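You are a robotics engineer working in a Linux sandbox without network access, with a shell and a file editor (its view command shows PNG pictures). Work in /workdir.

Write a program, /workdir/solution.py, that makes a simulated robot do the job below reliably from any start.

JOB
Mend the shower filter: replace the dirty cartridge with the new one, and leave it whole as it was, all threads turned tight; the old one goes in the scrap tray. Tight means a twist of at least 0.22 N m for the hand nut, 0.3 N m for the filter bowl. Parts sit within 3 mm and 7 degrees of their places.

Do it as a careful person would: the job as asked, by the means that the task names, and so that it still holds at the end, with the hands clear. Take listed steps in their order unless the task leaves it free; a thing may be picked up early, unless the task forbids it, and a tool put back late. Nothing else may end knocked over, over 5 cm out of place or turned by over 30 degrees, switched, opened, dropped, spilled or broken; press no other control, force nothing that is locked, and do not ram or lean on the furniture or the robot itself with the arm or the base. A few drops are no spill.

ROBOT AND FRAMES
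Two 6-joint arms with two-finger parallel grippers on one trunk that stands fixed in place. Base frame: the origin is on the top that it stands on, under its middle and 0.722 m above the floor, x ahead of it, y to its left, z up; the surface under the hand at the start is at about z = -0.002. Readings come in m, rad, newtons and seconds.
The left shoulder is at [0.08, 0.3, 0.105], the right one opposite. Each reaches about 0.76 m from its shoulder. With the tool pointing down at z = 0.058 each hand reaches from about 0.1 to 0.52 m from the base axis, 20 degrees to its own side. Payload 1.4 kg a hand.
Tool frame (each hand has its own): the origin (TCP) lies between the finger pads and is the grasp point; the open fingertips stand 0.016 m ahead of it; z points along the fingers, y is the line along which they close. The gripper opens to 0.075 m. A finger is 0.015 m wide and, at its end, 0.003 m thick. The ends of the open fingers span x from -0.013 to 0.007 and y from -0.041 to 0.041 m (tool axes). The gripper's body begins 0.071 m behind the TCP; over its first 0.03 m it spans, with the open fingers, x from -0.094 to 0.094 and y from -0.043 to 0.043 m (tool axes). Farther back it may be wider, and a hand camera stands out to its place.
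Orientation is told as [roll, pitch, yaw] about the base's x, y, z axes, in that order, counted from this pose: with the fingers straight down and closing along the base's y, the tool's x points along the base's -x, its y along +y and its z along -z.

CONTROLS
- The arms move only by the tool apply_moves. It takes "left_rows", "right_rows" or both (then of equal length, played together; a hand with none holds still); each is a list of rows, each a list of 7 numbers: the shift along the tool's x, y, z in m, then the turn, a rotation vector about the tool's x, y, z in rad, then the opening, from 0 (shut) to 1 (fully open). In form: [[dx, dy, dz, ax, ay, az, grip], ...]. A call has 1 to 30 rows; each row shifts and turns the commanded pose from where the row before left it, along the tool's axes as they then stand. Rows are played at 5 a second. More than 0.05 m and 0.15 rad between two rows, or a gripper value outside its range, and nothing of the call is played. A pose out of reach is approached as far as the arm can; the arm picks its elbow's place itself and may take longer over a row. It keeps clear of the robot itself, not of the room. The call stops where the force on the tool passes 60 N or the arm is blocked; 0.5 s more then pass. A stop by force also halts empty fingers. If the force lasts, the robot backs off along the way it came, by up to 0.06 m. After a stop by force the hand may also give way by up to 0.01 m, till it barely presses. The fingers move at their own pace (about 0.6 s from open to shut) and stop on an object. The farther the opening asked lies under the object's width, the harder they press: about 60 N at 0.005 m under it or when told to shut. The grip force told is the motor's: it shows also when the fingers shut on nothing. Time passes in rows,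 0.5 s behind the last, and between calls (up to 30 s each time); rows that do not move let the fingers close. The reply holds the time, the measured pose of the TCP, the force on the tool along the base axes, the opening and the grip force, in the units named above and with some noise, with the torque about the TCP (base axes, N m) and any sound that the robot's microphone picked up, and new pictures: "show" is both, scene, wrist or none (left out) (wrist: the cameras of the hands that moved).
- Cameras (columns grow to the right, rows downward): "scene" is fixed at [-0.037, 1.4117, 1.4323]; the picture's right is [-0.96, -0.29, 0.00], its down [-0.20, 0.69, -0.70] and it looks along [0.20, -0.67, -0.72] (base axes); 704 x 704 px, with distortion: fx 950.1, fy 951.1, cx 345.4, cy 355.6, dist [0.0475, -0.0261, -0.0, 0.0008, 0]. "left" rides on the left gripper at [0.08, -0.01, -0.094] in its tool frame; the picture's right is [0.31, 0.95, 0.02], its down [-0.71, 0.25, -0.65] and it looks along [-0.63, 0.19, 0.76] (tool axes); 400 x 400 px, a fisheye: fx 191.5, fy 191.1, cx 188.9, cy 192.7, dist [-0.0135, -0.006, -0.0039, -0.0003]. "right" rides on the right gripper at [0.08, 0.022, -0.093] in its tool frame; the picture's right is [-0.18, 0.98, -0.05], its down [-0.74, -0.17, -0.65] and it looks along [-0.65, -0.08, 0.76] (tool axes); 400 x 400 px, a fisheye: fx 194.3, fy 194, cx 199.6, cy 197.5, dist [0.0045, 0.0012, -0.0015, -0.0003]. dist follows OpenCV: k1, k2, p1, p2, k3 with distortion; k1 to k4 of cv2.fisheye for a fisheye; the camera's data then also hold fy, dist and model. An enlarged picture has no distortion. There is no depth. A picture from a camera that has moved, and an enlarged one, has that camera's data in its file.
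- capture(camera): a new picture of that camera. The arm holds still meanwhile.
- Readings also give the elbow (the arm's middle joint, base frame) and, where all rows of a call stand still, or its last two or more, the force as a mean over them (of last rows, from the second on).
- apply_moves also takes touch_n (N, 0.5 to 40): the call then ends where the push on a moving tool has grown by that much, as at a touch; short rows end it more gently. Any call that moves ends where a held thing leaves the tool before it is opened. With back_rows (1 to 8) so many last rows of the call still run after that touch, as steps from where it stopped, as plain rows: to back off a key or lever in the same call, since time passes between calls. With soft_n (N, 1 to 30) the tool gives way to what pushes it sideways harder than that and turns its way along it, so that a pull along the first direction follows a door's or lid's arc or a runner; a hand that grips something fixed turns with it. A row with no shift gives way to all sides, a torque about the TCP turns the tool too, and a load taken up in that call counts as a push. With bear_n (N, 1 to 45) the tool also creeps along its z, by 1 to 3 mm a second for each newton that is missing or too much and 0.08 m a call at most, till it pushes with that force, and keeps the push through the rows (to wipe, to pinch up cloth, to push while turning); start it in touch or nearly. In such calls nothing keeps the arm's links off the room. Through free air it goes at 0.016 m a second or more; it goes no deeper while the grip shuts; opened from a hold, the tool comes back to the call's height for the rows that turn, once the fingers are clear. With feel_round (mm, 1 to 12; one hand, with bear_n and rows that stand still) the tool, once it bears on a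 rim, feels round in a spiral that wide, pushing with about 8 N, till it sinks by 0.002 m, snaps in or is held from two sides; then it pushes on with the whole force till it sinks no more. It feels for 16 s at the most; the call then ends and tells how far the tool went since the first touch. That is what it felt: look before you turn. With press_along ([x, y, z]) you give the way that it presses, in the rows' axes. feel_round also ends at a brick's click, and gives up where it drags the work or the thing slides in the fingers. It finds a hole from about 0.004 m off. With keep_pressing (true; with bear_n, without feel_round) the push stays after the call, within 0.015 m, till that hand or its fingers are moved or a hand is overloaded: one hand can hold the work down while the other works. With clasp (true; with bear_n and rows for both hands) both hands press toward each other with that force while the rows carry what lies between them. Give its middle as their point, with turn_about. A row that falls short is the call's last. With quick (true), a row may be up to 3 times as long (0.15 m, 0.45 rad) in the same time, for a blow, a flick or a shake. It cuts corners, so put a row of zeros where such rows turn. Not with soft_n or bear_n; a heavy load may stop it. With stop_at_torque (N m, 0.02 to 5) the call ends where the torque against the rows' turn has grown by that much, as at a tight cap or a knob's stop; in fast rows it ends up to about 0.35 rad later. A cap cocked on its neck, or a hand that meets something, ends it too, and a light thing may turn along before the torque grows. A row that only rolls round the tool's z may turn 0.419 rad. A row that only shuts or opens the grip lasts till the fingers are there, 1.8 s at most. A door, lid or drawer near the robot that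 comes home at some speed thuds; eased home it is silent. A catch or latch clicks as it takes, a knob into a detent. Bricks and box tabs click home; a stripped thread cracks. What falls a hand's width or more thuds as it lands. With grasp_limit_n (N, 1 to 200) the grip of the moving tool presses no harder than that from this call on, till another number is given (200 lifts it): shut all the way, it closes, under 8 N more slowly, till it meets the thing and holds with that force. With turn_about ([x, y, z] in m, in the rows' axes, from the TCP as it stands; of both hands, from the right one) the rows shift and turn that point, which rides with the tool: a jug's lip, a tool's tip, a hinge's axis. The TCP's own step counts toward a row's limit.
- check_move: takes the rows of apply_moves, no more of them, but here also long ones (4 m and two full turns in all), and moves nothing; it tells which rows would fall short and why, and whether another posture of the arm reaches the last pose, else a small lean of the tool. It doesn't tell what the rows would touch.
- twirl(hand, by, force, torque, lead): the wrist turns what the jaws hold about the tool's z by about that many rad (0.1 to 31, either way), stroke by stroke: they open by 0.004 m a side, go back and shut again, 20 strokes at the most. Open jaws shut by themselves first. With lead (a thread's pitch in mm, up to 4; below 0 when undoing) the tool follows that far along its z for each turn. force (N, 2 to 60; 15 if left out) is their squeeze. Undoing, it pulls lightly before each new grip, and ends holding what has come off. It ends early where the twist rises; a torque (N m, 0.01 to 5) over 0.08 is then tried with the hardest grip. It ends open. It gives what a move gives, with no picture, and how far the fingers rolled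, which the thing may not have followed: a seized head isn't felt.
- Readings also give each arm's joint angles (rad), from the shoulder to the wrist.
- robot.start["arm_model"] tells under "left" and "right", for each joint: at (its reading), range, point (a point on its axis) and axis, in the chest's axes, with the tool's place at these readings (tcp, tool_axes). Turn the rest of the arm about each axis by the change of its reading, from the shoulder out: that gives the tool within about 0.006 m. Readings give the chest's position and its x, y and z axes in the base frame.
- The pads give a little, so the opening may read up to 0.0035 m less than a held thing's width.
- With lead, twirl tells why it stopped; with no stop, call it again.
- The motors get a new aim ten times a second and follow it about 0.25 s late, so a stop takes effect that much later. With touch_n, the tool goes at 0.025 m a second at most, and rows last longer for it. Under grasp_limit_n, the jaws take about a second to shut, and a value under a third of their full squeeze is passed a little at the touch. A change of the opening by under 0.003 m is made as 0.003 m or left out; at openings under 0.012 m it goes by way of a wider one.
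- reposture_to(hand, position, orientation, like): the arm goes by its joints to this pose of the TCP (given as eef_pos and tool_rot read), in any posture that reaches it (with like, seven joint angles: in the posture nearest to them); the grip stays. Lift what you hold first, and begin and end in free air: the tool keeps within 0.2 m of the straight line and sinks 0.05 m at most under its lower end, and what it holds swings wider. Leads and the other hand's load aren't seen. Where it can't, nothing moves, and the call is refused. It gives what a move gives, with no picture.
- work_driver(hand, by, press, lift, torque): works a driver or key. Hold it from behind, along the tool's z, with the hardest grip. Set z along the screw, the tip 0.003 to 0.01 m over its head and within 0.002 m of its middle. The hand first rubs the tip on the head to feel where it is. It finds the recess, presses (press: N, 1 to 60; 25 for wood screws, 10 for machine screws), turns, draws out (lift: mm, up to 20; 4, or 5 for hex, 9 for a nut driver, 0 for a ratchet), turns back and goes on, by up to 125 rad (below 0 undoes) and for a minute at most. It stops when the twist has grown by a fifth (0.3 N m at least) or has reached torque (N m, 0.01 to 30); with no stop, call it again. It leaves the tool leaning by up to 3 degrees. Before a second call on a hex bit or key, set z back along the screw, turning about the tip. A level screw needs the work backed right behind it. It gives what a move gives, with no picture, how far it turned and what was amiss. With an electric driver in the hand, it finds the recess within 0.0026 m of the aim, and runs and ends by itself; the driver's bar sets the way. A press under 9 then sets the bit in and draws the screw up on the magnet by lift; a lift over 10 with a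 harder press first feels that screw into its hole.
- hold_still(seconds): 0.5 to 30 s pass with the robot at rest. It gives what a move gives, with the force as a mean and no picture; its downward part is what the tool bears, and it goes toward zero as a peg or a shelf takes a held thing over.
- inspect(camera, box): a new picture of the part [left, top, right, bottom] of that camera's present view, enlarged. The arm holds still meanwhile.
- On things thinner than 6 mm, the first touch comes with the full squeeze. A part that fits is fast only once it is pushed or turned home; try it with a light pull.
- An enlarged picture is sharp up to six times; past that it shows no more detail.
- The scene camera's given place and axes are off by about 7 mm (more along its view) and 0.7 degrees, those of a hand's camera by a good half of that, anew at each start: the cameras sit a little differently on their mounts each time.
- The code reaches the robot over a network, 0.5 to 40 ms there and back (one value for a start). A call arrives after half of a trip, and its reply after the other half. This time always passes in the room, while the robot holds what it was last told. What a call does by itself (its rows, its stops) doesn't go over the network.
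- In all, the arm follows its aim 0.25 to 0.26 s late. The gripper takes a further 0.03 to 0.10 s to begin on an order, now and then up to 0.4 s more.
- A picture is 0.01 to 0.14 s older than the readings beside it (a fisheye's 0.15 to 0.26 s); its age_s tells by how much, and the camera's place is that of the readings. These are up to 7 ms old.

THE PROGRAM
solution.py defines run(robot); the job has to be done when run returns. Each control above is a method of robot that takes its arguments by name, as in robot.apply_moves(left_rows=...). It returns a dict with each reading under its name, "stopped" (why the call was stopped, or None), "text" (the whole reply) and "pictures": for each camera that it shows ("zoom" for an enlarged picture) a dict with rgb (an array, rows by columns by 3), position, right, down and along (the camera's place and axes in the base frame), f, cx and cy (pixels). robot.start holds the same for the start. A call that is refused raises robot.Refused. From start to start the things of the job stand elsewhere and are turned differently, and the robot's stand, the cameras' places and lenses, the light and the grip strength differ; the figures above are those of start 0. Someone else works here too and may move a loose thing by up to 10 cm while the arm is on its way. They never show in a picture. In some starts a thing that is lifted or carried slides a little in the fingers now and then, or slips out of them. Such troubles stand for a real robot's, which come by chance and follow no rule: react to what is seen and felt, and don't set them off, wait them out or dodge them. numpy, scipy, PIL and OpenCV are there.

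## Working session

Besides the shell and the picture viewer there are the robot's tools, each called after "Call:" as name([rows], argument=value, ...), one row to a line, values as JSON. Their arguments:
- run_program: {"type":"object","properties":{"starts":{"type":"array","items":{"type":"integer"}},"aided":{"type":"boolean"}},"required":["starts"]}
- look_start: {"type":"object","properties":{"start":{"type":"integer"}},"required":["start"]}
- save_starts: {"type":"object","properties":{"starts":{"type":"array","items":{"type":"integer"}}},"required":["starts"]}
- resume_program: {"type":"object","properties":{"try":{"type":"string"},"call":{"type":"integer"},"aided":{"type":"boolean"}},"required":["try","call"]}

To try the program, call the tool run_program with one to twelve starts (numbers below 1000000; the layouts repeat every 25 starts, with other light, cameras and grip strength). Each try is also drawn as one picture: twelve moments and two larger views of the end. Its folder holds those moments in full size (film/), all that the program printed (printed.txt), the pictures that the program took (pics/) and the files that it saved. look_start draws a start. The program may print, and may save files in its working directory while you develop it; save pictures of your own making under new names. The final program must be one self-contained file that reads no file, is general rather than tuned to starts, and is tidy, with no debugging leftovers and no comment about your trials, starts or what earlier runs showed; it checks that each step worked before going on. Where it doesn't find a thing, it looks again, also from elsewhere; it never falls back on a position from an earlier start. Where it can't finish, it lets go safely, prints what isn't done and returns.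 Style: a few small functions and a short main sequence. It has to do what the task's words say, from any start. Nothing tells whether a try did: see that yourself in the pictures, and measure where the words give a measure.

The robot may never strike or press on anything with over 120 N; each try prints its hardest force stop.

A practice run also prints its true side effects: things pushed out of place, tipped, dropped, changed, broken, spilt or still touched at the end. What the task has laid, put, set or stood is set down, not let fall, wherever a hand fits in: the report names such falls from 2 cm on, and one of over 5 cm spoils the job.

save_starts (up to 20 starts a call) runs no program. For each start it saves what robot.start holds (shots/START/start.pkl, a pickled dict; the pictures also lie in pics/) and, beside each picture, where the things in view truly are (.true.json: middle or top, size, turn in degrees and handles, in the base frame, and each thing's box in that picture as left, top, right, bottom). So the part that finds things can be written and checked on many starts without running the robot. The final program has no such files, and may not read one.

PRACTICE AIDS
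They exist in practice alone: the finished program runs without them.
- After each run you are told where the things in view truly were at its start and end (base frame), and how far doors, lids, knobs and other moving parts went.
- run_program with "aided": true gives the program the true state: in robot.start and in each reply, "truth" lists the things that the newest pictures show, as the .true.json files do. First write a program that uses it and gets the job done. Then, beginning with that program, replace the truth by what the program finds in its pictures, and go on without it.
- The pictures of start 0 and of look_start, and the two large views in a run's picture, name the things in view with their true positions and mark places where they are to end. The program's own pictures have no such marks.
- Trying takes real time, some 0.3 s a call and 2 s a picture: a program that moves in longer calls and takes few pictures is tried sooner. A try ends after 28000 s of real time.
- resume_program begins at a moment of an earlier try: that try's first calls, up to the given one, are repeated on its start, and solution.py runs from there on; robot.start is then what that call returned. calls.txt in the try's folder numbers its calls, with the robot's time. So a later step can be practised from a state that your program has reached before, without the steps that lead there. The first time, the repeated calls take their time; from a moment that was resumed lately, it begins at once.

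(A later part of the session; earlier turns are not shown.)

```bash
cd /workdir/dev; cat ed.py; cat build.py; sed -n 1,420p final_v3.py
```

```text
import re,glob
def sub(old,new,count=1):
    hits=[f for f in sorted(glob.glob('/workdir/dev/src/*.py')) if old in open(f).read()]
    assert len(hits)==1,(old,hits)
    s=open(hits[0]).read(); assert count==0 or s.count(old)==count,(old,s.count(old))
    open(hits[0],'w').write(s.replace(old,new))
def func(name,new):
    """replace a top-level function by new text (may hold several functions, or none)"""
    for f in sorted(glob.glob('/workdir/dev/src/*.py')):
        s=open(f).read(); m=re.search(r'^def %s\(.*?(?=^\S|\Z)'%name,s,re.S|re.M)
        if m:
            open(f,'w').write(s[:m.start()]+(new.strip('\n')+'\n\n\n' if new.strip() else '')+s[m.end():]); return
    raise KeyError(name)
import sys,glob
src=''.join(open(f).read() for f in sorted(glob.glob('/workdir/dev/src/*.py'))).rstrip()+'\n'
open('/workdir/dev/core.py','w').write(src)
if len(sys.argv)>1:
    extra='' if sys.argv[1]=='final' else '\n\n'+open('/workdir/dev/devtail.py').read()+''.join(open('/workdir/dev/'+f).read() for f in sys.argv[1:] if f!='dev')
    open('/workdir/solution.py','w').write(src+extra)
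"""Replace the dirty cartridge of the shower filter.

The arms first calibrate themselves from their hand cameras. The parts are then found by
fitting their outlines to pictures, taken off the rod, and put back round the new cartridge.
Lengths are in metres, angles in radians, and poses are 4 x 4 matrices in the base frame.
"""
import contextlib
import itertools
from dataclasses import dataclass, replace

import cv2
import numpy as np
from numpy.linalg import inv, norm
from scipy.ndimage import binary_fill_holes, binary_opening, gaussian_filter, label, maximum_filter
from scipy.spatial.transform import Rotation

UP = np.array([0.0, 0.0, 1.0])
FINGERS_DOWN = np.diag([-1.0, 1.0, -1.0])
PINCH = np.array([-0.001, 0.0, 0.011])  # where the pads hold a part, in the tool's frame


class Failed(Exception):
    """A step could not be done."""


class FellShort(Failed):
    """An arm ended a move early, at the end of its reach or to keep clear of the robot itself."""


# ---------------------------------------------------------------- geometry

def turn(vector):
    return cv2.Rodrigues(np.asarray(vector, float))[0]


def frame(position=(0, 0, 0), axes=np.eye(3)):
    pose = np.eye(4)
    pose[:3, :3], pose[:3, 3] = axes, position
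    return pose


def moved(pose, shift=(0, 0, 0), spin=(0, 0, 0)):
    """The pose shifted, and turned about its own origin, along the base axes."""
    return frame(pose[:3, 3] + shift, turn(spin) @ pose[:3, :3])


def gap(start, end):
    """The shift and spin, as six numbers, that take one pose to another."""
    spin = cv2.Rodrigues(end[:3, :3] @ start[:3, :3].T)[0].ravel()
    return np.r_[end[:3, 3] - start[:3, 3], spin]


def apply(pose, points):
    return np.asarray(points) @ pose[:3, :3].T + pose[:3, 3]


def unit(vectors):
    return vectors / (norm(vectors, axis=-1, keepdims=True) + 1e-12)


def squared_up(columns):
    return Rotation.from_matrix(np.transpose(columns)).as_matrix()


def bearing(vector):
    return np.arctan2(vector[1], vector[0])


def heading(angle):
    return np.array([np.cos(angle), np.sin(angle), 0.0])


def apart(first, second):
    """The distance between points as seen from above."""
    return norm((first - second)[..., :2], axis=-1)


def at_height(point, height):
    return np.r_[point[:2], height]


# ---------------------------------------------------------------- cameras

class View:
    """A picture with the lens and pose of the camera that took it."""

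    def __init__(self, picture):
        self.rgb = picture["rgb"]
        self.focal = np.array([picture["f"], picture.get("fy", picture["f"])])
        self.centre = np.array([picture["cx"], picture["cy"]]) - 0.5
        self.fisheye = picture.get("model") == "fisheye"
        self.bulge = np.r_[1.0, picture.get("dist", [])[:4 if self.fisheye else 2]][::-1]
        axes = squared_up([picture[name] for name in ("right", "down", "along")])
        self.pose = frame(picture["position"], axes)
        self.shades = cv2.GaussianBlur(self.rgb / np.float32(255), (0, 0), 0.6)
        self.tool = self.opening = None

    def pixels(self, points):
        local = apply(inv(self.pose), points)
        off_axis = norm(local[..., :2], axis=-1, keepdims=True) + 1e-12
        angle = np.minimum(np.arctan2(off_axis, local[..., 2:]), 1.5)
        radius = angle if self.fisheye else np.tan(np.minimum(angle, 1.1))
        radius = radius * np.polyval(self.bulge, radius ** 2)
        return self.centre + self.focal * local[..., :2] * radius / off_axis

    def rays(self, pixels):
        """Unit directions in the camera's own axes."""
        flat = (np.asarray(pixels) - self.centre) / self.focal
        radius = seen = norm(flat, axis=-1, keepdims=True)
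        for _ in range(6):
            radius = seen / np.polyval(self.bulge, radius ** 2)
        angle = radius if self.fisheye else np.arctan(radius)
        return np.concatenate([unit(flat) * np.sin(angle), np.cos(angle)], axis=-1)

    def shows(self, pixels):
        side = len(self.rgb)
        inside = (np.abs(pixels - (side - 1) / 2) < side / 2 - 2).all(axis=-1)
        return inside & (norm(pixels - self.centre, axis=-1) < side / 2) if self.fisheye else inside

    def hides(self, points, load=0.0):
        """Which of the points lie behind the hand's own fingers, or behind a load of that radius."""
        if self.tool is None:
            return np.zeros(len(points), bool)
        eye, points = apply(inv(self.tool), self.pose[:3, 3]), apply(inv(self.tool), points)
        depth = np.minimum(np.arange(0.07, 0.16, 0.004)[:, None], norm(points - eye, axis=1))
        x, y, z = (eye + unit(points - eye) * depth[..., None]).T
        back, beside = 0.018 - z, np.abs(y) - self.opening / 2
        finger = (back > 0) & (x < 0.009) & (x > -0.008 - 0.7 * back)
        finger &= (beside > -0.002) & (beside < 0.007 + 0.45 * back)
        return (finger | (norm([x, y, back], axis=0) < load)).any(axis=1)

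    def box(self, points, margin):
        """The square of the picture that shows the points with a margin round them."""
        side, pixels = len(self.rgb), self.pixels(points)
        margin *= self.focal[0] / norm(points.mean(axis=0) - self.pose[:3, 3])
        half = np.clip(np.ptp(pixels, axis=0).max() / 2 + margin, side / 14, side / 3.5)
        middle = np.clip((pixels.min(axis=0) + pixels.max(axis=0)) / 2, half, side - half)
        return [int(edge) for edge in (*(middle - half), *(middle + half))]


# ---------------------------------------------------------------- arms

class Arm:
    """One arm, moved in true poses: the errors of its readings and its friction are made up for."""

    LONGEST_ROW = (0.049, 0.149)
    TRAIL = np.array([4, 8, 9, 7, 5, 5]) * 1e-3     # how far a moving joint trails its command
    STIFFNESS = np.array([80, 80, 80, 10, 10, 10])  # N m for each radian between command and joint
    PLAY = np.array([3, 0, 0, 0, 1.3, 0.6]) * 1e-3  # half the free play that gravity leaves
    # The errors: 6 joint zeros, 6 sags per metre of lever, the camera's shift and spin, the base's shift.
    USUAL_ERRORS = np.r_[[0] * 6, 0, 14, 10, 8, 60, 0, [0] * 9] * 1e-3
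    ERROR_SIZES = np.r_[15, 15, 15, 50, 50, 50, 0, 5, 5, 8, 15, 0, [0.4] * 3, [5] * 3, [10] * 3] * 1e-3

    def __init__(self, robot, side):
        self.robot, self.side = robot, side
        model, chest = robot.start["arm_model"][side], np.array(robot.start["chest position"])
        real = np.ptp(model["range"], axis=1) > 0
        self.zero, self.limits = np.array(model["at"])[real], np.array(model["range"])[real].T
        self.axes = unit(np.array(model["axis"])[real])
        self.pivots = np.array(model["point"])[real] + chest
        self.zero_pose = frame(model["tcp"] + chest, squared_up(model["tool_axes"]))
        self.base = self.pivots[0] * [1, 1, 0]
        self.errors, self.slack, self.motors = self.USUAL_ERRORS, np.zeros(6), self.zero
        self.grip, self.views, self.held, self.grasp = 1.0, [], None, None
        self.note(robot.start)
        self.command, self.aim, self.lead = self.read_pose, self.pose, np.zeros(6)
        self.lens = View(robot.start["pictures"][side])
        self.mount = inv(self.read_pose) @ self.lens.pose

    def chain(self, joints):
        """The tool's pose at these joint angles, and its Jacobian."""
        link, axes, pivots = np.eye(4), [], []
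        for axis, pivot, angle in zip(self.axes, self.pivots, joints - self.zero):
            axes.append(link[:3, :3] @ axis)
            pivots.append(apply(link, pivot))
            spin = turn(axis * angle)
            link = link @ frame(pivot - spin @ pivot, spin)
        tool = link @ self.zero_pose
        return tool, np.c_[np.cross(axes, tool[:3, 3] - pivots), axes].T

    def joints_for(self, pose, guess=None):
        joints = self.motors if guess is None else guess
        for _ in range(40):
            tool, jacobian = self.chain(joints)
            miss = gap(tool, pose)
            if norm(miss) < 2e-5:
                break
            step = np.linalg.solve(jacobian.T @ jacobian + 1e-5 * np.eye(6), jacobian.T @ miss)
            joints = np.clip(joints + step / max(1, 3 * np.abs(step).max()), *self.limits)
        return joints

    def misreading(self, motors):
        """How far the joints stand from their readings, play apart."""
        return self.errors[:6] - self.errors[6:12] * self.chain(motors)[1][2]

    def true_pose(self, motors, slack=0.0):
        return frame(self.errors[18:]) @ self.chain(motors + self.misreading(motors) - slack)[0]

    def camera_mount(self):
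        return frame(self.errors[12:15], turn(self.errors[15:18])) @ self.mount

    def note(self, reply, way=()):
        """Take in a reply; way holds the motor angles that were aimed at on the way there."""
        self.reply = reply
        axes = Rotation.from_euler("xyz", self.reading("tool_rot")).as_matrix() @ FINGERS_DOWN
        self.read_pose = frame(self.reading("eef_pos"), axes)
        now = self.joints_for(self.read_pose, way[-1] if len(way) else None)
        last_run = now - self.motors
        for motors in way:
            last_run = np.where(np.abs(now - motors) > 0.03, now - motors, last_run)
        self.motors, self.slack = now, np.clip(self.slack + last_run, -self.PLAY, self.PLAY)
        self.pose = self.true_pose(self.motors, self.slack)
        if self.held:
            self.held.pose = self.pose @ self.grasp

    def reading(self, name):
        return np.array(self.reply[f"{self.side}_{name}"])

    def motors_for(self, pose, guess=None):
        joints = self.joints_for(moved(pose, -self.errors[18:]), guess)
        return joints - self.misreading(joints - self.errors[:6])

    def reaches(self, pose):
        motors = self.motors_for(pose, self.zero)
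        spare = min((motors - self.limits[0]).min(), (self.limits[1] - motors).min())
        return spare > 0.03 and norm(gap(self.true_pose(motors), pose)) < 1e-3

    def stance(self, point, lean, swing=0.0):
        """A pose with level jaws at the point, the fingers leaning away from the arm, then swung about z."""
        facing = bearing(point - self.base) + swing
        return frame(point, turn(UP * facing) @ turn([0, -lean, 0]) @ FINGERS_DOWN) @ frame(-PINCH)

    @property
    def swing(self):
        outward = turn(UP * bearing(apply(self.aim, PINCH) - self.base))
        return bearing(np.cross(self.aim[:3, 1], UP) @ outward)

    def raised(self, pose, rise):
        """The pose raised, and leaning outward as little as the wrist needs there."""
        across = heading(bearing(pose[:3, 3] - self.base) - np.pi / 2)
        for lean in np.arange(0, 1.3, 0.1):
            if self.reaches(moved(pose, UP * rise, across * lean)):
                return moved(pose, UP * rise, across * lean)
        raise Failed(f"the {self.side} arm does not reach there")

    def arc(self, start, end):
        """Poses from start to end, as the joints would go by themselves."""
        first, last = self.motors_for(start, self.zero), self.motors_for(end, self.zero)
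        count = int(max(np.abs(last - first).max() / 0.09, norm(gap(start, end)[:3]) / 0.025)) + 2
        return [self.true_pose(motors) for motors in np.linspace(first, last, count)]

    def play(self, commands, way=(), **options):
        """Send commanded poses as rows, rounded as the robot rounds them; tells if a torque ended it."""
        for first in range(0, len(commands), 30):
            rows, sent = [], self.command
            for command in commands[first:first + 30]:
                step = gap(sent, command).reshape(2, 3) @ sent[:3, :3]
                shift, spin = (step / max(1, *(norm(step, axis=1) / self.LONGEST_ROW))).round(4)
                sent = sent @ frame(shift, turn(spin))
                rows.append([*shift.tolist(), *spin.tolist(), self.grip])
            try:
                reply = self.robot.apply_moves(**{f"{self.side}_rows": rows}, **options)
            except self.robot.Refused as refusal:
                raise Failed(f"a move of the {self.side} arm was refused") from refusal
            self.note(reply, way[first:first + 30])
            self.command, stopped = sent, reply["stopped"]
            if stopped or "out of reach" in reply["text"]:
                self.command, self.aim, self.lead = self.read_pose, self.pose, np.zeros(6)
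                if not stopped:
                    raise FellShort(f"the {self.side} arm did not get to where it was sent")
                if "torque" not in stopped:
                    raise Failed(f"the {self.side} arm was {stopped.split(';')[0]}")
                return True
        return False

    def anchor(self):
        """In free air, give the robot the commanded pose outright, so that both count from there."""
        angles = Rotation.from_matrix(self.command[:3, :3] @ FINGERS_DOWN).as_euler("xyz")
        with contextlib.suppress(self.robot.Refused):
            self.note(self.robot.reposture_to(hand=self.side, position=self.command[:3, 3].tolist(),
                                              orientation=angles.tolist(), like=self.reading("joint angles").tolist()))

    def command_for(self, motors, press=0.0):
        """Each joint's command leads by what the joint trails, and by what it yields to press and load."""
        load = self.held.weight if self.held else 0.0
        return self.chain(motors + self.lead + (load - press) * self.chain(motors)[1][2] / self.STIFFNESS)[0]

    def excess_load(self):
        """The newtons that are not allowed for, as told by how far the arm hangs below its aim."""
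        return (self.aim[2, 3] - self.pose[2, 3]) / (self.chain(self.motors)[1][2] ** 2 / self.STIFFNESS).sum()

    def move(self, *poses, speed=0.15, press=0.0, rest=0, **options):
        """Go through the poses in straight lines, pressing down with so many newtons."""
        way, commands, most = [self.motors_for(self.aim)], [], self.TRAIL + self.PLAY
        for pose in poses:
            shift, spin = gap(self.aim, pose).reshape(2, 3)
            count = int(max(norm(shift) * 5 / speed, norm(spin) / 0.11)) + 1
            for share in np.arange(1, count + 1) / count:
                way.append(self.motors_for(moved(self.aim, share * shift, share * spin), way[-1]))
                self.lead = np.clip(self.lead + 4 * (way[-1] - way[-2]),
                                    np.minimum(-most, 0.8 * self.lead), np.maximum(most, 0.8 * self.lead))
                commands.append(self.command_for(way[-1], press))
            self.aim = pose
        return self.play(commands + commands[-1:] * rest, way[1:], **options)

    def settle(self, within=0.001, point=PINCH, tries=5):
        """In free air, correct the command till a point of the tool is where it is aimed."""
        wanted = self.motors_for(self.aim)
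        for _ in range(tries):
            if norm((apply(self.aim, point) - apply(self.pose, point)) * [1, 1, 0.6]) < within:
                return True
            short = wanted + self.slack - self.motors
            ahead = np.sign(short)
            least = np.where(np.abs(short) > 0.0015, 0.5 * self.TRAIL + self.PLAY, -np.inf)
            self.lead = ahead * np.clip(ahead * self.lead + 0.6 * np.abs(short), least, 5 * self.TRAIL)
            self.play([self.command_for(wanted)])
        return False

    def jaws(self, width, force=200):
        """Open or shut the fingers; tells the opening that they come to."""
        self.grip = float(min(width / 0.075, 1))
        self.play([self.command], grasp_limit_n=force)
        return self.reading("gripper_width")

    def look(self, at=None, margin=0.008):
        """The hand camera's whole view, or an enlargement of one thing."""
        camera = self.pose @ self.camera_mount()
        if at is None:
            view = View(self.robot.capture(camera=self.side)["pictures"][self.side])
        else:
            self.lens.pose = camera
            box = self.lens.box(at.outline(camera[:3, 3])[0], margin)
            view = View(self.robot.inspect(camera=self.side, box=box)["pictures"]["zoom"])
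        view.pose, view.motors, view.slack = camera, self.motors, self.slack
        view.tool, view.opening = self.pose, self.reading("gripper_width")
        return view


# ---------------------------------------------------------------- fitting outlines

@dataclass(eq=False)
class Thing:
    """A thing made of drums (radius, bottom, top) and of chains of straight edges."""
    name: str
    drums: tuple = ()
    bore: float = 0.0
    colour: tuple = ()
    chains: tuple = ()
    level: float = 0.0    # the height of its place above the filter's seat
    pinch: float = 0.009  # how far below its top it is held
    weight: float = 0.2   # N
    pitch: float = 0.0    # of its thread
    twist: float = 0.0    # the reading in N m, friction included, at which it is surely tight
    pose: np.ndarray = None
    scale: float = 1.0

    @property
    def height(self):
        return self.scale * self.drums[-1][2] if self.drums else 0.0

    @property
    def radius(self):
        return self.scale * (max(self.drums)[0] if self.drums else np.abs(self.chains).max())

    @property
    def width(self):
        """Its thickness where it is held."""
        return 2 * self.scale * self.drums[-1][0]

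    @property
    def tilt(self):
        """The spin that takes upright to its axis."""
        return unit(np.cross(UP, self.pose[:3, 2])) * np.arccos(np.clip(self.pose[2, 2], -1, 1))

    def at(self, share, beyond=0.0):
        """The point of its axis at this share of its height, and so far beyond."""
        return apply(self.pose, UP * (self.height * share + beyond))

    def placed(self, middle, axes=np.eye(3)):
        """A copy of it with its middle there."""
        return replace(self, pose=frame(middle, axes) @ frame(-UP * self.height / 2))

    def outline(self, eye):
        """Points and tangents of the edges that are seen from eye."""
        eye = apply(inv(self.pose), eye) / self.scale
        points, tangents = [], []
        for chain in map(np.array, self.chains):
            for start, end in zip(chain, chain[1:]):
                count = min(int(norm(end - start) / 0.002) + 2, 25)
                points += list(np.linspace(start, end, count + 2)[1:-1])
                tangents += [unit(end - start)] * count
        out = np.array([heading(angle) for angle in np.arange(0, 2 * np.pi, 0.14)])
        if self.bore:
            for level in (0, self.drums[-1][2]):
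                points += list(self.bore * out[::2] + UP * level)
                tangents += list(np.cross(UP, out[::2]))
        for radius, bottom, top in self.drums:
            near = out @ eye > radius
            for level, seen in ((bottom, near | (eye[2] < bottom)), (top, near | (eye[2] > top))):
                points += list(radius * out[seen] + UP * level)
                tangents += list(np.cross(UP, out[seen]))
            aside = np.arccos(min(radius / norm(eye[:2]), 1))
            for side, level in itertools.product((-aside, aside), np.arange(bottom + 0.002, top, 0.003)):
                points.append(radius * heading(bearing(eye) + side) + UP * level)
                tangents.append(UP)
        points, tangents = np.array(points), np.array(tangents)
        sight = points + unit(eye - points) * np.arange(0.001, 0.08, 0.002)[:, None, None]
        hidden = np.zeros(len(points), bool)
        for radius, bottom, top in self.drums:
            between = (sight[..., 2] > bottom) & (sight[..., 2] < top)
            hidden |= (between & (norm(sight[..., :2], axis=-1) < radius - 2e-4)).any(axis=0)
        return apply(self.pose, points[~hidden] * self.scale), tangents[~hidden] @ self.pose[:3, :3].T


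def sample(image, pixels):
    return cv2.remap(image, pixels.astype(np.float32), None, cv2.INTER_LINEAR, borderMode=cv2.BORDER_REPLICATE)


def nearby_edges(thing, view, reach):
    """For each point of the outline: how far across it the picture's best edges lie, how clear
```

```bash
cd /workdir/dev; sed -n 420,860p final_v3.py
```

```text
    """For each point of the outline: how far across it the picture's best edges lie, how clear
    they are, how it moves across with the thing's shift, spin and scale, and a pixel's size."""
    eye = view.pose[:3, 3]
    points, tangents = thing.outline(eye)
    across = unit(np.cross(points - eye, tangents))
    grain = np.maximum(norm(points - eye, axis=1) / view.focal[0], 2e-4)
    offsets = np.linspace(-1, 1, 81) * np.maximum(reach, 3 * grain)[:, None]
    line = points[:, None] + offsets[..., None] * across[:, None]
    pixels = view.pixels(line)
    along = unit(view.pixels(line + 1e-4 * tangents[:, None]) - pixels)
    right, down = ((sample(view.shades, pixels + step) - sample(view.shades, pixels - step)) / 2 for step in np.eye(2))
    crossing = norm(right * along[..., 1:] - down * along[..., :1], axis=-1)
    askew = norm(right * along[..., :1] + down * along[..., 1:], axis=-1)
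    before, here, after = crossing[:, :-2], crossing[:, 1:-1], crossing[:, 2:]
    clear = (crossing ** 2 / (crossing ** 2 + 6 * askew ** 2 + 0.016 ** 2))[:, 1:-1]
    clear *= (here > before) & (here >= after)
    places = offsets[:, 1:-1] + offsets[:, 41:42] * (after - before) / (4 * here - 2 * before - 2 * after + 1e-9)
    best = np.arange(len(points))[:, None], np.argsort(-clear, axis=1)[:, :4]
    lever = points - thing.at(0.5)
    slopes = np.c_[across, np.cross(lever, across), (lever * across).sum(axis=1)]
    seen = view.shows(pixels[:, 40]) & ~view.hides(points)
    return places[best][seen], clear[best][seen], slopes[seen], grain[seen]


def fit(thing, views, shift=0.003, spin=(0.03, 0.03, 0), growth=0.0):
    """Move the thing's outline onto the edges in the views; tells the share of it that is found.

    shift, spin and growth tell how unsure its pose and its scale are beforehand."""
    doubt = np.r_[np.ones(3) * shift, spin, growth]
    middle, scale = frame(thing.at(0.5), thing.pose[:3, :3]), thing.scale
    chance, change = np.random.default_rng(0), np.zeros(7)
    for reach, count in ((2.5 * np.max(shift) + 0.002, 60), (0.003, 1), (0.002, 1)):
        found = [nearby_edges(thing, view, reach) for view in views]
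        places, clear, slopes, grain = (np.concatenate(column) for column in zip(*found))
        slopes, points = slopes * doubt, np.arange(len(grain))
        steps = chance.normal(size=(count, 7)) * np.linspace(0, 1.3, count)[:, None]
        for width in np.geomspace(reach / 4, 0.0004, 12):
            allowed = np.maximum(width, 0.8 * grain)
            misses = (places - (steps @ slopes.T)[..., None]) / allowed[:, None]
            agrees = clear / (1 + misses ** 2)
            edge = agrees.argmax(axis=2)
            weights = agrees.max(axis=2) ** 2 / (3 * allowed) ** 2
            weighted = slopes.T * weights[:, None]
            pull = weighted @ places[points, edge][..., None] - change[:, None]
            steps = np.linalg.solve(weighted @ slopes + np.eye(7), pull)[..., 0]
        support = agrees.max(axis=2).sum(axis=1)
        change += steps[(support - ((change + steps) ** 2).sum(axis=1)).argmax()]
        thing.scale = scale * (1 + change[6] * growth)
        thing.pose = moved(middle, *(change * doubt)[:6].reshape(2, 3)) @ frame(-UP * thing.height / 2)
    return support.max() / (len(grain) + 10)


# ---------------------------------------------------------------- self-calibration

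# The edges of an open finger that stand against the background, in the tool's frame, in mm.
FINGER = [[(6.2, 37.5, 12.6), (6.2, 39.75, 12.6), (6.2, 44.5, -13.8), (7, 60.05, -53)],
          [(-10.9, 37.5, 8), (-48.4, 37.5, -45)]]


def find_mount(arm):
    """Correct the camera's place on the hand by where it sees the open fingers."""
    chains = [np.array(chain) * [1, side, 1] / 1000 for chain in FINGER for side in (1, -1)]
    fingers = Thing("fingers", pose=frame(), chains=chains)
    for view in arm.views:
        view.pose, view.tool = arm.mount, None
    fit(fingers, arm.views, shift=0.004, spin=(0.005, 0.005, 0.005))
    arm.mount = inv(fingers.pose) @ arm.mount


def shared_sights(views):
    """Features seen in two views, as the two views' numbers and the ray in each."""
    sift = cv2.SIFT_create(contrastThreshold=0.02, enable_precise_upscale=True)
    found = [sift.detectAndCompute(cv2.cvtColor(v.rgb, cv2.COLOR_RGB2GRAY), None) for v in views]
    spots = [np.array([key.pt for key in keys]) for keys, _ in found]
    marks = [np.sqrt(mark / mark.sum(axis=1, keepdims=True)) for _, mark in found]
    sights = []
    for i, j in itertools.combinations(range(len(views)), 2):
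        unlike = 1 - marks[i] @ marks[j].T
        best, second = np.partition(unlike, 1, axis=1)[:, :2].T
        here, there = spots[i], spots[j][unlike.argmin(axis=1)]
        good = (best < 0.45 * second) & (norm(here - there, axis=1) > 4)
        good &= views[i].shows(here) & views[j].shows(there)
        sights.append((np.full(good.sum(), i), np.full(good.sum(), j),
                       views[i].rays(here[good]), views[j].rays(there[good])))
    return [np.concatenate(column) for column in zip(*sights)]


def calibrate(arms):
    """Find the arms' errors that make the rays to each shared feature meet; tells if they do."""
    first, second, first_rays, second_rays = shared_sights([view for arm in arms for view in arm.views])

    def misses(scaled):
        for arm, share in zip(arms, np.split(scaled, len(arms))):
            arm.errors = arm.USUAL_ERRORS + share * arm.ERROR_SIZES
            for view in arm.views:
                view.tool = arm.true_pose(view.motors, view.slack)
                view.pose = view.tool @ arm.camera_mount()
        poses = np.array([view.pose for arm in arms for view in arm.views])
        baseline = unit(poses[first, :3, 3] - poses[second, :3, 3])
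        a = np.cross(baseline, np.einsum("nij,nj->ni", poses[first, :3, :3], first_rays))
        b = np.cross(baseline, np.einsum("nij,nj->ni", poses[second, :3, :3], second_rays))
        return (np.cross(a, b) * baseline).sum(axis=1) / norm(np.c_[a, b], axis=1)

    nudges = np.eye(len(arms) * len(Arm.ERROR_SIZES))
    scaled = np.zeros(len(nudges))
    for tolerance in np.r_[np.geomspace(0.05, 0.003, 8), [0.003] * 4]:
        miss = misses(scaled)
        slope = np.array([misses(scaled + 1e-3 * nudge) - miss for nudge in nudges]) * 1e3
        weighted = slope / (1 + (miss / tolerance) ** 2) ** 2 / 0.005 ** 2
        scaled -= np.linalg.solve(weighted @ slope.T + nudges, weighted @ miss + scaled)
    miss = misses(scaled)
    for arm in arms:
        arm.aim = arm.pose = arm.true_pose(arm.motors, arm.slack)
    return np.median(np.abs(miss)) < 0.004


# Bearing toward the other arm, reach, height, lean, swing and roll of the views from above the work.
SURVEY = [(-0.35, 0.24, 0.22, 0.50, 0.0, 0), (-0.45, 0.25, 0.23, 0.70, 0.8, 0), (-0.10, 0.38, 0.33, 1.15, 0.4, 0),
          (0.00, 0.18, 0.21, 0.40, 0.0, 0), (0.10, 0.26, 0.23, 0.80, 0.9, 0), (0.30, 0.23, 0.29, 1.00, 0.0, 0),
          (0.40, 0.26, 0.23, 0.75, -0.8, 0), (0.55, 0.39, 0.31, 1.10, -0.3, 0), (0.60, 0.20, 0.21, 0.45, 0.4, 0),
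          (0.80, 0.32, 0.22, 0.55, 0.1, 0), (0.85, 0.26, 0.23, 0.80, -0.9, 0), (0.90, 0.28, 0.22, 0.40, 0, -1.5),
          (0.40, 0.24, 0.22, 0.40, 0, -1.5), (-0.10, 0.24, 0.22, 0.40, 0, -1.5), (-0.60, 0.24, 0.22, 0.40, 0, -0.6),
          (-0.70, 0.24, 0.22, 0.40, 0, 1.5), (-0.10, 0.24, 0.22, 0.40, 0, 1.5), (0.45, 0.28, 0.22, 0.40, 0, 1.5)]


def survey(bench, arm):
    """Rise, and take pictures of the work from all round."""
    inward, views = -np.sign(arm.base[1]), []
    make_way(bench, arm)
    arm.move(arm.raised(arm.aim, max(0.23 - arm.aim[2, 3], 0)))
    arm.anchor()
    for toward, reach, height, lean, swing, roll in SURVEY:
        spot = arm.base + heading(inward * toward) * reach + UP * height
        pose = arm.stance(spot, lean, inward * swing) @ frame(axes=turn(-UP * inward * roll))
        arm.move(*([pose] if views else arm.arc(arm.aim, pose)), rest=2)
        views.append(arm.look())
    return views


def wake(bench):
    """Calibrate the arms on their first pictures and on a survey each."""
    for arm in bench.arms:
        arm.views = [arm.look()]
    for _ in range(2):
        for arm in bench.arms:
            arm.views += survey(bench, arm)
            find_mount(arm)
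        if calibrate(bench.arms):
            return
    raise Failed("the hand cameras' pictures do not agree with each other")


# ---------------------------------------------------------------- the bench

WOOD, BLUE = (205, 180, 150), (75, 115, 180)
CARTRIDGE = [(0.0215, 0, 0.036)]
BOWL = [(0.033, 0, 0.010), (0.0318, 0.0928, 0.094), (0.0166, 0.099, 0.1143)]
CRADLE_BLOCK = np.array([(22, 39), (39, 39), (39, 22), (46, 22), (46, 46), (22, 46), (22, 39)]) / 1000
MAT_TO_CRADLE = np.array([0, -0.195, 0])
ROD_END = [(0.0036, 0.072, 0.082), (0.0026, 0.082, 0.083)]
SEAT = 0.032    # the height of the cartridge's seat above the board
COLLAR = 0.009  # the height of the bowl's thread above that seat
REACH = 0.46    # how far from its base an arm works with the fingers down
# Points on the outside of an open hand, in the tool's frame: rings round body and wrist, then fingers and camera.
HAND = np.array([radius * heading(angle) + (x, 0, z) for angle in np.arange(0, 6.2, 0.39)
                 for radius, x, z in [(0.05, 0, -0.071), (0.095, 0, -0.071),
                                      (0.05, -0.044, -0.13), (0.06, -0.05, -0.17), (0.06, -0.044, -0.24)]]
                + [(x, side * y, z) for side in (1, -1)
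                   for x, y, z in [(0, 0.02, 0.016), (0, 0.041, 0.016), (0, 0.047, -0.015), (0, 0.061, -0.05),
                                   (-0.05, 0.05, -0.045), (0.105, 0.025, -0.095)]])


def rectangle(across, along, level=0.0):
    return [(x * across / 2, y * along / 2, level) for x, y in ((1, 1), (1, -1), (-1, -1), (-1, 1), (1, 1))]


class Bench:
    """The two arms and the things of the job, at their usual sizes till they have been seen."""

    def __init__(self, robot):
        self.arms = [Arm(robot, "right"), Arm(robot, "left")]
        self.worker = self.found_at = None  # the arm that works on the filter, and how that stood at first
        self.bowl = Thing("filter bowl", BOWL, colour=BLUE, pinch=0.005, weight=1.8, pitch=0.002, twist=0.6)
        self.nut = Thing("hand nut", [(0.0131, 0, 0.011)], 0.0036, (190, 50, 35),
                         level=0.075, pinch=0.003, pitch=0.00125, twist=0.5)
        self.block = Thing("carbon block", [(0.0212, 0, 0.005), (0.0212, 0.005, 0.025), (0.0212, 0.025, 0.03)],
                           0.0045, (75, 75, 80), level=0.045)
        self.spacer = Thing("spacer disc", [(0.0235, 0, 0.009)], 0.0045, BLUE, level=0.036, pinch=0.0015)
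        self.dirty = Thing("dirty cartridge", CARTRIDGE, 0.0045, (165, 105, 50))
        self.new = Thing("new cartridge", CARTRIDGE, 0.0045, (235, 230, 228))
        self.head = Thing("filter head", [(0.0336, -0.016, 0), (0.028, 0, COLLAR), (0.0035, COLLAR, 0.072), *ROD_END])
        self.filter = Thing("filter", [(radius, low + SEAT, high + SEAT) for radius, low, high in BOWL], colour=BLUE,
                            chains=[rectangle(0.0728, 0.0728, 0.0155)], pinch=0.005, weight=9)
        self.cradle = Thing("cradle", chains=[[(*corner, 0.0065) for corner in CRADLE_BLOCK * sides]
                                              for sides in itertools.product((1, -1), repeat=2)])
        self.tray = Thing("scrap tray", [(0.06, 0, 0.022)], colour=(170, 60, 55))
        self.mat = Thing("mat", colour=(160, 185, 170), chains=[rectangle(0.183, 0.1935)])
        self.parts = [self.bowl, self.nut, self.block, self.spacer, self.dirty, self.new]

    @property
    def top(self):
        """The height of the board."""
        return self.mat.pose[2, 3]

    def off_board(self, points):
        """How far the points lie outside the board, or outside the arms' common ground till that is known."""
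        if self.mat.pose is None:
            return (np.abs(points[..., :2] - (0.3, 0)) - (0.1, 0.45)).max(axis=-1)
        local = apply(inv(self.mat.pose), points)[..., :2] / self.mat.scale
        return (np.abs(local - (0, -0.27)) - (0.113, 0.387)).max(axis=-1)

    def off_leaflet(self, points):
        """How far the points keep from the leaflet, which leans on its stand behind the mat."""
        if self.mat.pose is None:
            return np.ones(points.shape[:-1])
        across, along, height = np.moveaxis(apply(inv(self.mat.pose), points), -1, 0)
        return np.max([0.15 + height / 2 - across, -0.13 - along, height - 0.27], axis=0)

    def standing(self, but=None):
        """The things whose places are known."""
        things = (*self.parts, self.head, self.filter, self.tray)
        return [thing for thing in things if thing.pose is not None and thing is not but]

    def home(self, part):
        """The pose of the part's place in the filter."""
        return self.head.pose @ frame(UP * part.level * self.head.scale)

    def on_rod(self, part):
        return self.head.pose is not None and norm(apply(inv(self.head.pose), part.at(0.5))[:2]) < 0.008

    def clearance(self, points, things):
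        """How far the points keep from the leaflet and from the things, each taken as an upright drum."""
        least = self.off_leaflet(points).min()
        for thing in things:
            middle, lying = thing.at(0.5), norm(thing.pose[:2, 2])
            beside = apart(points, middle) - thing.radius - lying * thing.height / 3
            above = points[:, 2] - max(thing.at(0)[2], thing.at(1)[2]) - lying * thing.radius
            least = min(least, np.maximum(beside, above).min())
        return least

    def crowding(self, arm, pose):
        """By how much a hand at work lacks room beside other things, the table, the trunk and the upper arms."""
        points = apply(pose, HAND)
        others = [thing for thing in self.standing(arm.held) if apart(thing.at(0.8), apply(pose, PINCH)) > 0.025]
        room = (self.clearance(points, others), points[HAND[:, 2] < -0.06, 2].min() - self.top + 0.012,
                *(apart(points, post).min() - 0.07 for post in (0 * UP, *(each.base for each in self.arms))))
        return sum(max(0.02 - each, 0) for each in room)

    def free_spot(self, part, *arms, reach=REACH - 0.02):
        """A place on the board where these arms have room: best on the mat, or midway for a handover."""
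        across, along = np.mgrid[-0.075:0.08:0.0075, -0.58:0.08:0.0075].reshape(2, -1)
        spots = apply(self.mat.pose, np.c_[across, along, 0 * along] * self.mat.scale)
        on_mat = apply(self.mat.pose, (0.05, 0.07, 0) if part is self.bowl else (-0.06, -0.06, 0))
        cost = 0.05 * apart(spots, on_mat if len(set(arms)) == 1 else (0.25, 0, 0))
        for other in self.standing(part):
            room = 0.145 if self.bowl in (part, other) else {self.head: 0.13, self.tray: 0.12}.get(other, 0.08)
            cost += np.maximum(room - apart(spots, other.at(0.5)), 0)
        for arm in arms:
            cost += 3 * np.abs(apart(spots, arm.base) - np.clip(apart(spots, arm.base), 0.22, reach))
        return spots[cost.argmin()]


# ---------------------------------------------------------------- finding things

FOUND = 0.4  # the share of its outline that shows where a thing truly is
CELL = 0.004


def colour_map(bench, thing, height, views, least=2):
    """A grid at this height, and how like the thing's colour each cell is that at least so many views show."""
    x, y = np.mgrid[0.08:0.54:CELL, -0.64:0.64:CELL]
    points, total, count = np.dstack([x, y, 0 * x + height]), 0, 0
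    for view in views:
        pixels = view.pixels(points)
        seen = view.shows(pixels) & (norm(points - view.pose[:3, 3], axis=-1) < 0.5)
        seen[seen] = ~view.hides(points[seen], 0.032)
        total, count = total + seen[..., None] * np.log(sample(view.shades, pixels) + 0.08), count + seen
    shades, hue_first = total / np.maximum(count, 1)[..., None], np.eye(3) - 0.2
    shades = (shades - np.median(shades[(count >= least) & (bench.off_board(points) < 0)], axis=0)) @ hue_first
    wanted = np.log(np.add(thing.colour, 20) / np.add(WOOD, 20)) @ hue_first
    strong = np.interp(shades @ wanted / (wanted @ wanted), (0.2, 0.7), (0, 1))
    return points, (count >= least) * strong * np.interp(unit(shades) @ unit(wanted), (0.6, 0.9), (0, 1))


def likely_places(bench, thing, height):
    """Where the surveys show a patch of the thing's colour and size, the likeliest first."""
    score, size = 0, thing.radius / CELL
    for arm in bench.arms:
        points, like = colour_map(bench, thing, height, arm.views)
        score = np.maximum(score, gaussian_filter(like, 0.5 * size) - gaussian_filter(like, 1.6 * size))
    peaks = (score == maximum_filter(score, 13)) & (score > 0.08) & (bench.off_leaflet(points) > -0.01)
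    score *= np.interp(bench.off_board(points), (0.02, 0.1), (1, 0.5))
    for other in bench.standing(thing):
        score *= np.where(apart(points, other.at(0.5)) < other.radius, 0.5, 1)
    return points[peaks][np.argsort(-score[peaks])[:6]]


def guesses(bench, thing, height):
    """Copies of the thing where it was last seen or its colour shows, then where that shows in new pictures."""
    if thing.pose is None:
        yield from map(thing.placed, likely_places(bench, thing, height)[:3])
    else:
        yield replace(thing)
    for _ in range(2):
        for arm in bench.arms:
            arm.views = survey(bench, arm)
        yield from map(thing.placed, likely_places(bench, thing, height))


def best_fit(trials, views, shift, spin, growth=0.005):
    """Fit each of the trials; tells the share found of the best one, and that one."""
    shares = []
    for trial in trials:
        fit(trial, views, shift, spin, growth)
        shares.append(fit(trial, views, 0.002, np.minimum(spin, 0.05), growth))
    return max(shares), trials[np.argmax(shares)]


def look_round(bench, arm, thing, above=None, enlarged=True):
    """Pictures of the thing from three sides, with the fingers just over it or above that height."""
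    away = thing.at(0.5) - arm.base
    over = arm.base + heading(bearing(away)) * max(norm(away[:2]), 0.21) + UP * ((above or thing.at(1)[2]) + 0.03)
    views = []
    for swing in (0.9, -0.9, 0):
        with contextlib.suppress(FellShort):
            travel(bench, arm, arm.stance(over, 0.1, swing))
        views.append(arm.look(thing if enlarged else None, 0.016))
    return views


def arm_for(bench, point, wanted=None):
    """The wanted arm, or else the worker, if it reaches the point; otherwise the nearer arm."""
    wanted = wanted or bench.worker
    if wanted and apart(point, wanted.base) < REACH:
        return wanted
    return min(bench.arms, key=lambda arm: apart(point, arm.base))


def locate(bench, part, wanted=None):
    """Find how and where the part stands or lies; tells the arm that is over it."""
    tilts = [0 * UP] + [heading(0.57 * n) * np.pi / 2 for n in range(11)] + [heading(1.05 * n) * 0.4 for n in range(6)]
    for guess in guesses(bench, part, bench.top + min(part.height / 2, part.radius)):
        arm = arm_for(bench, guess.at(0.5), wanted)
        views = look_round(bench, arm, guess)
        share, best = best_fit([guess], views, 0.004, (0.04, 0.04, 0))
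        for _ in range(3):
            if share < 1.4 * FOUND and not bench.on_rod(guess):
                trials = [best] + [part.placed(best.at(0.5), turn(tilt)) for tilt in tilts]
                share, best = best_fit(trials, views, 0.008, (0.2, 0.2, 0.2))
        if share > 1.1 * FOUND:
            part.pose, part.scale = best.pose, best.scale
            return arm
    raise Failed(f"the {part.name} is not to be seen")


def find_filter(bench):
    """Find the closed filter, which tells the size of all its parts and the arm that works on it."""
    for guess in guesses(bench, bench.filter, 0.138):
        arm, best = arm_for(bench, guess.at(0.5)), guess.placed(at_height(guess.at(0.5), 0.082), guess.pose[:3, :3])
        for enlarged, shift in ((False, 0.008), (True, 0.003)):
            trials = [replace(best, pose=best.pose @ frame(axes=turn(UP * yaw))) for yaw in np.arange(-0.8, 0.8, 0.16)]
            views = look_round(bench, arm, best, enlarged=enlarged)
            share, best = best_fit(trials, views, shift, (0.05, 0.05, 0.08), 0.02)
        if share > FOUND:
            bench.worker, bench.filter.pose = arm, best.pose
            for thing in (bench.filter, bench.head, bench.cradle, bench.mat, *bench.parts):
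                thing.scale = best.scale
            return
    raise Failed("the filter is not to be seen")


def find_mat(bench):
    """Find the mat, by its colour or beside the filter; it tells how the board lies."""
    foot, mat = bench.filter.at(0), bench.mat
    for guess in guesses(bench, mat, foot[2]):
        trials = [mat.placed(middle, turn(UP * yaw)) for yaw in np.arange(-0.3, 0.31, 0.075)
                  for middle in (guess.at(0), foot - turn(UP * yaw) @ MAT_TO_CRADLE * mat.scale)]
        views = min(bench.arms, key=lambda arm: apart(guess.at(0), arm.base)).views
        best = best_fit(trials, views, (0.007, 0.007, 0.004), (0.01, 0.01, 0.04))[1]
        if best_fit([best], bench.worker.views + [bench.worker.look()], 0.004, (0.01, 0.01, 0.02))[0] > 1.1 * FOUND:
            mat.pose = best.pose
            return
    raise Failed("the mat is not to be seen")


def find_cradle(bench):
    """Measure the place of the cradle, of which the filter hides a good part."""
    cradle = bench.cradle
    cradle.pose = bench.mat.pose @ frame(MAT_TO_CRADLE * cradle.scale)
    views = look_round(bench, bench.worker, cradle, bench.filter.at(1)[2])
    trials = [replace(cradle, pose=cradle.pose @ frame((*shift, 0)))
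              for shift in itertools.product((0, -0.007, 0.007), repeat=2)]
    share, best = best_fit(trials, views, (0.003, 0.003, 0.002), (0.005, 0.005, 0.02), 0)
    if share < FOUND / 2:
        raise Failed("the cradle is not to be seen")
    cradle.pose = best.pose


def see_tray(bench, guess, views):
    """Take the tray's middle from the patch of its colour nearest to the guess; tells if there is one."""
    points, like = colour_map(bench, guess, bench.top + 0.012, views, 1)
    patches, count = label(binary_opening(binary_fill_holes(gaussian_filter(like, 1) > 0.4), iterations=3))
    for patch in sorted((points[patches == n + 1] for n in range(count)), key=lambda p: apart(p, guess.at(0)).mean()):
        middle, sides, _ = cv2.minAreaRect(np.float32(patch[:, :2]))
        if 0.07 < min(sides) and max(sides) < 0.15 and apart(at_height(middle, 0), guess.at(0)) < 0.13:
            bench.tray.pose = frame(at_height(middle, bench.top))
            return True
    return False


def find_tray(bench, wanted=None):
    for guess in guesses(bench, bench.tray, bench.top + 0.012):
        arm = arm_for(bench, guess.at(0), wanted)
        if see_tray(bench, guess, look_round(bench, arm, guess, 0.11, enlarged=False)):
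            return
    raise Failed("the scrap tray is not to be seen")


def find_rod(bench, level):
    """Measure where the end of the rod is that stands out above this level."""
    head = bench.head
    foot = max(level, 0.06)
    drums = [(radius, max(bottom - foot, 0), top - foot) for radius, bottom, top in head.drums if top > foot]
    rod = replace(head, name="rod", drums=drums, pose=head.pose @ frame(UP * foot * head.scale))
    if best_fit([rod], look_round(bench, bench.worker, rod), (0.003, 0.003, 0.0015), (0, 0, 0), 0)[0] < FOUND:
        raise Failed("the rod is not to be seen")
    head.pose = moved(head.pose, rod.at(1) - head.at(1))


# ---------------------------------------------------------------- carrying parts

def travel(bench, arm, goal):
    """Go to the goal or to just above it, no higher than is needed to clear everything."""
    make_way(bench, arm)
    arm.move(*way_over(bench, arm, goal), rest=2)
    arm.anchor()


def way_over(bench, arm, goal):
    bulk = HAND
    if arm.held:
```

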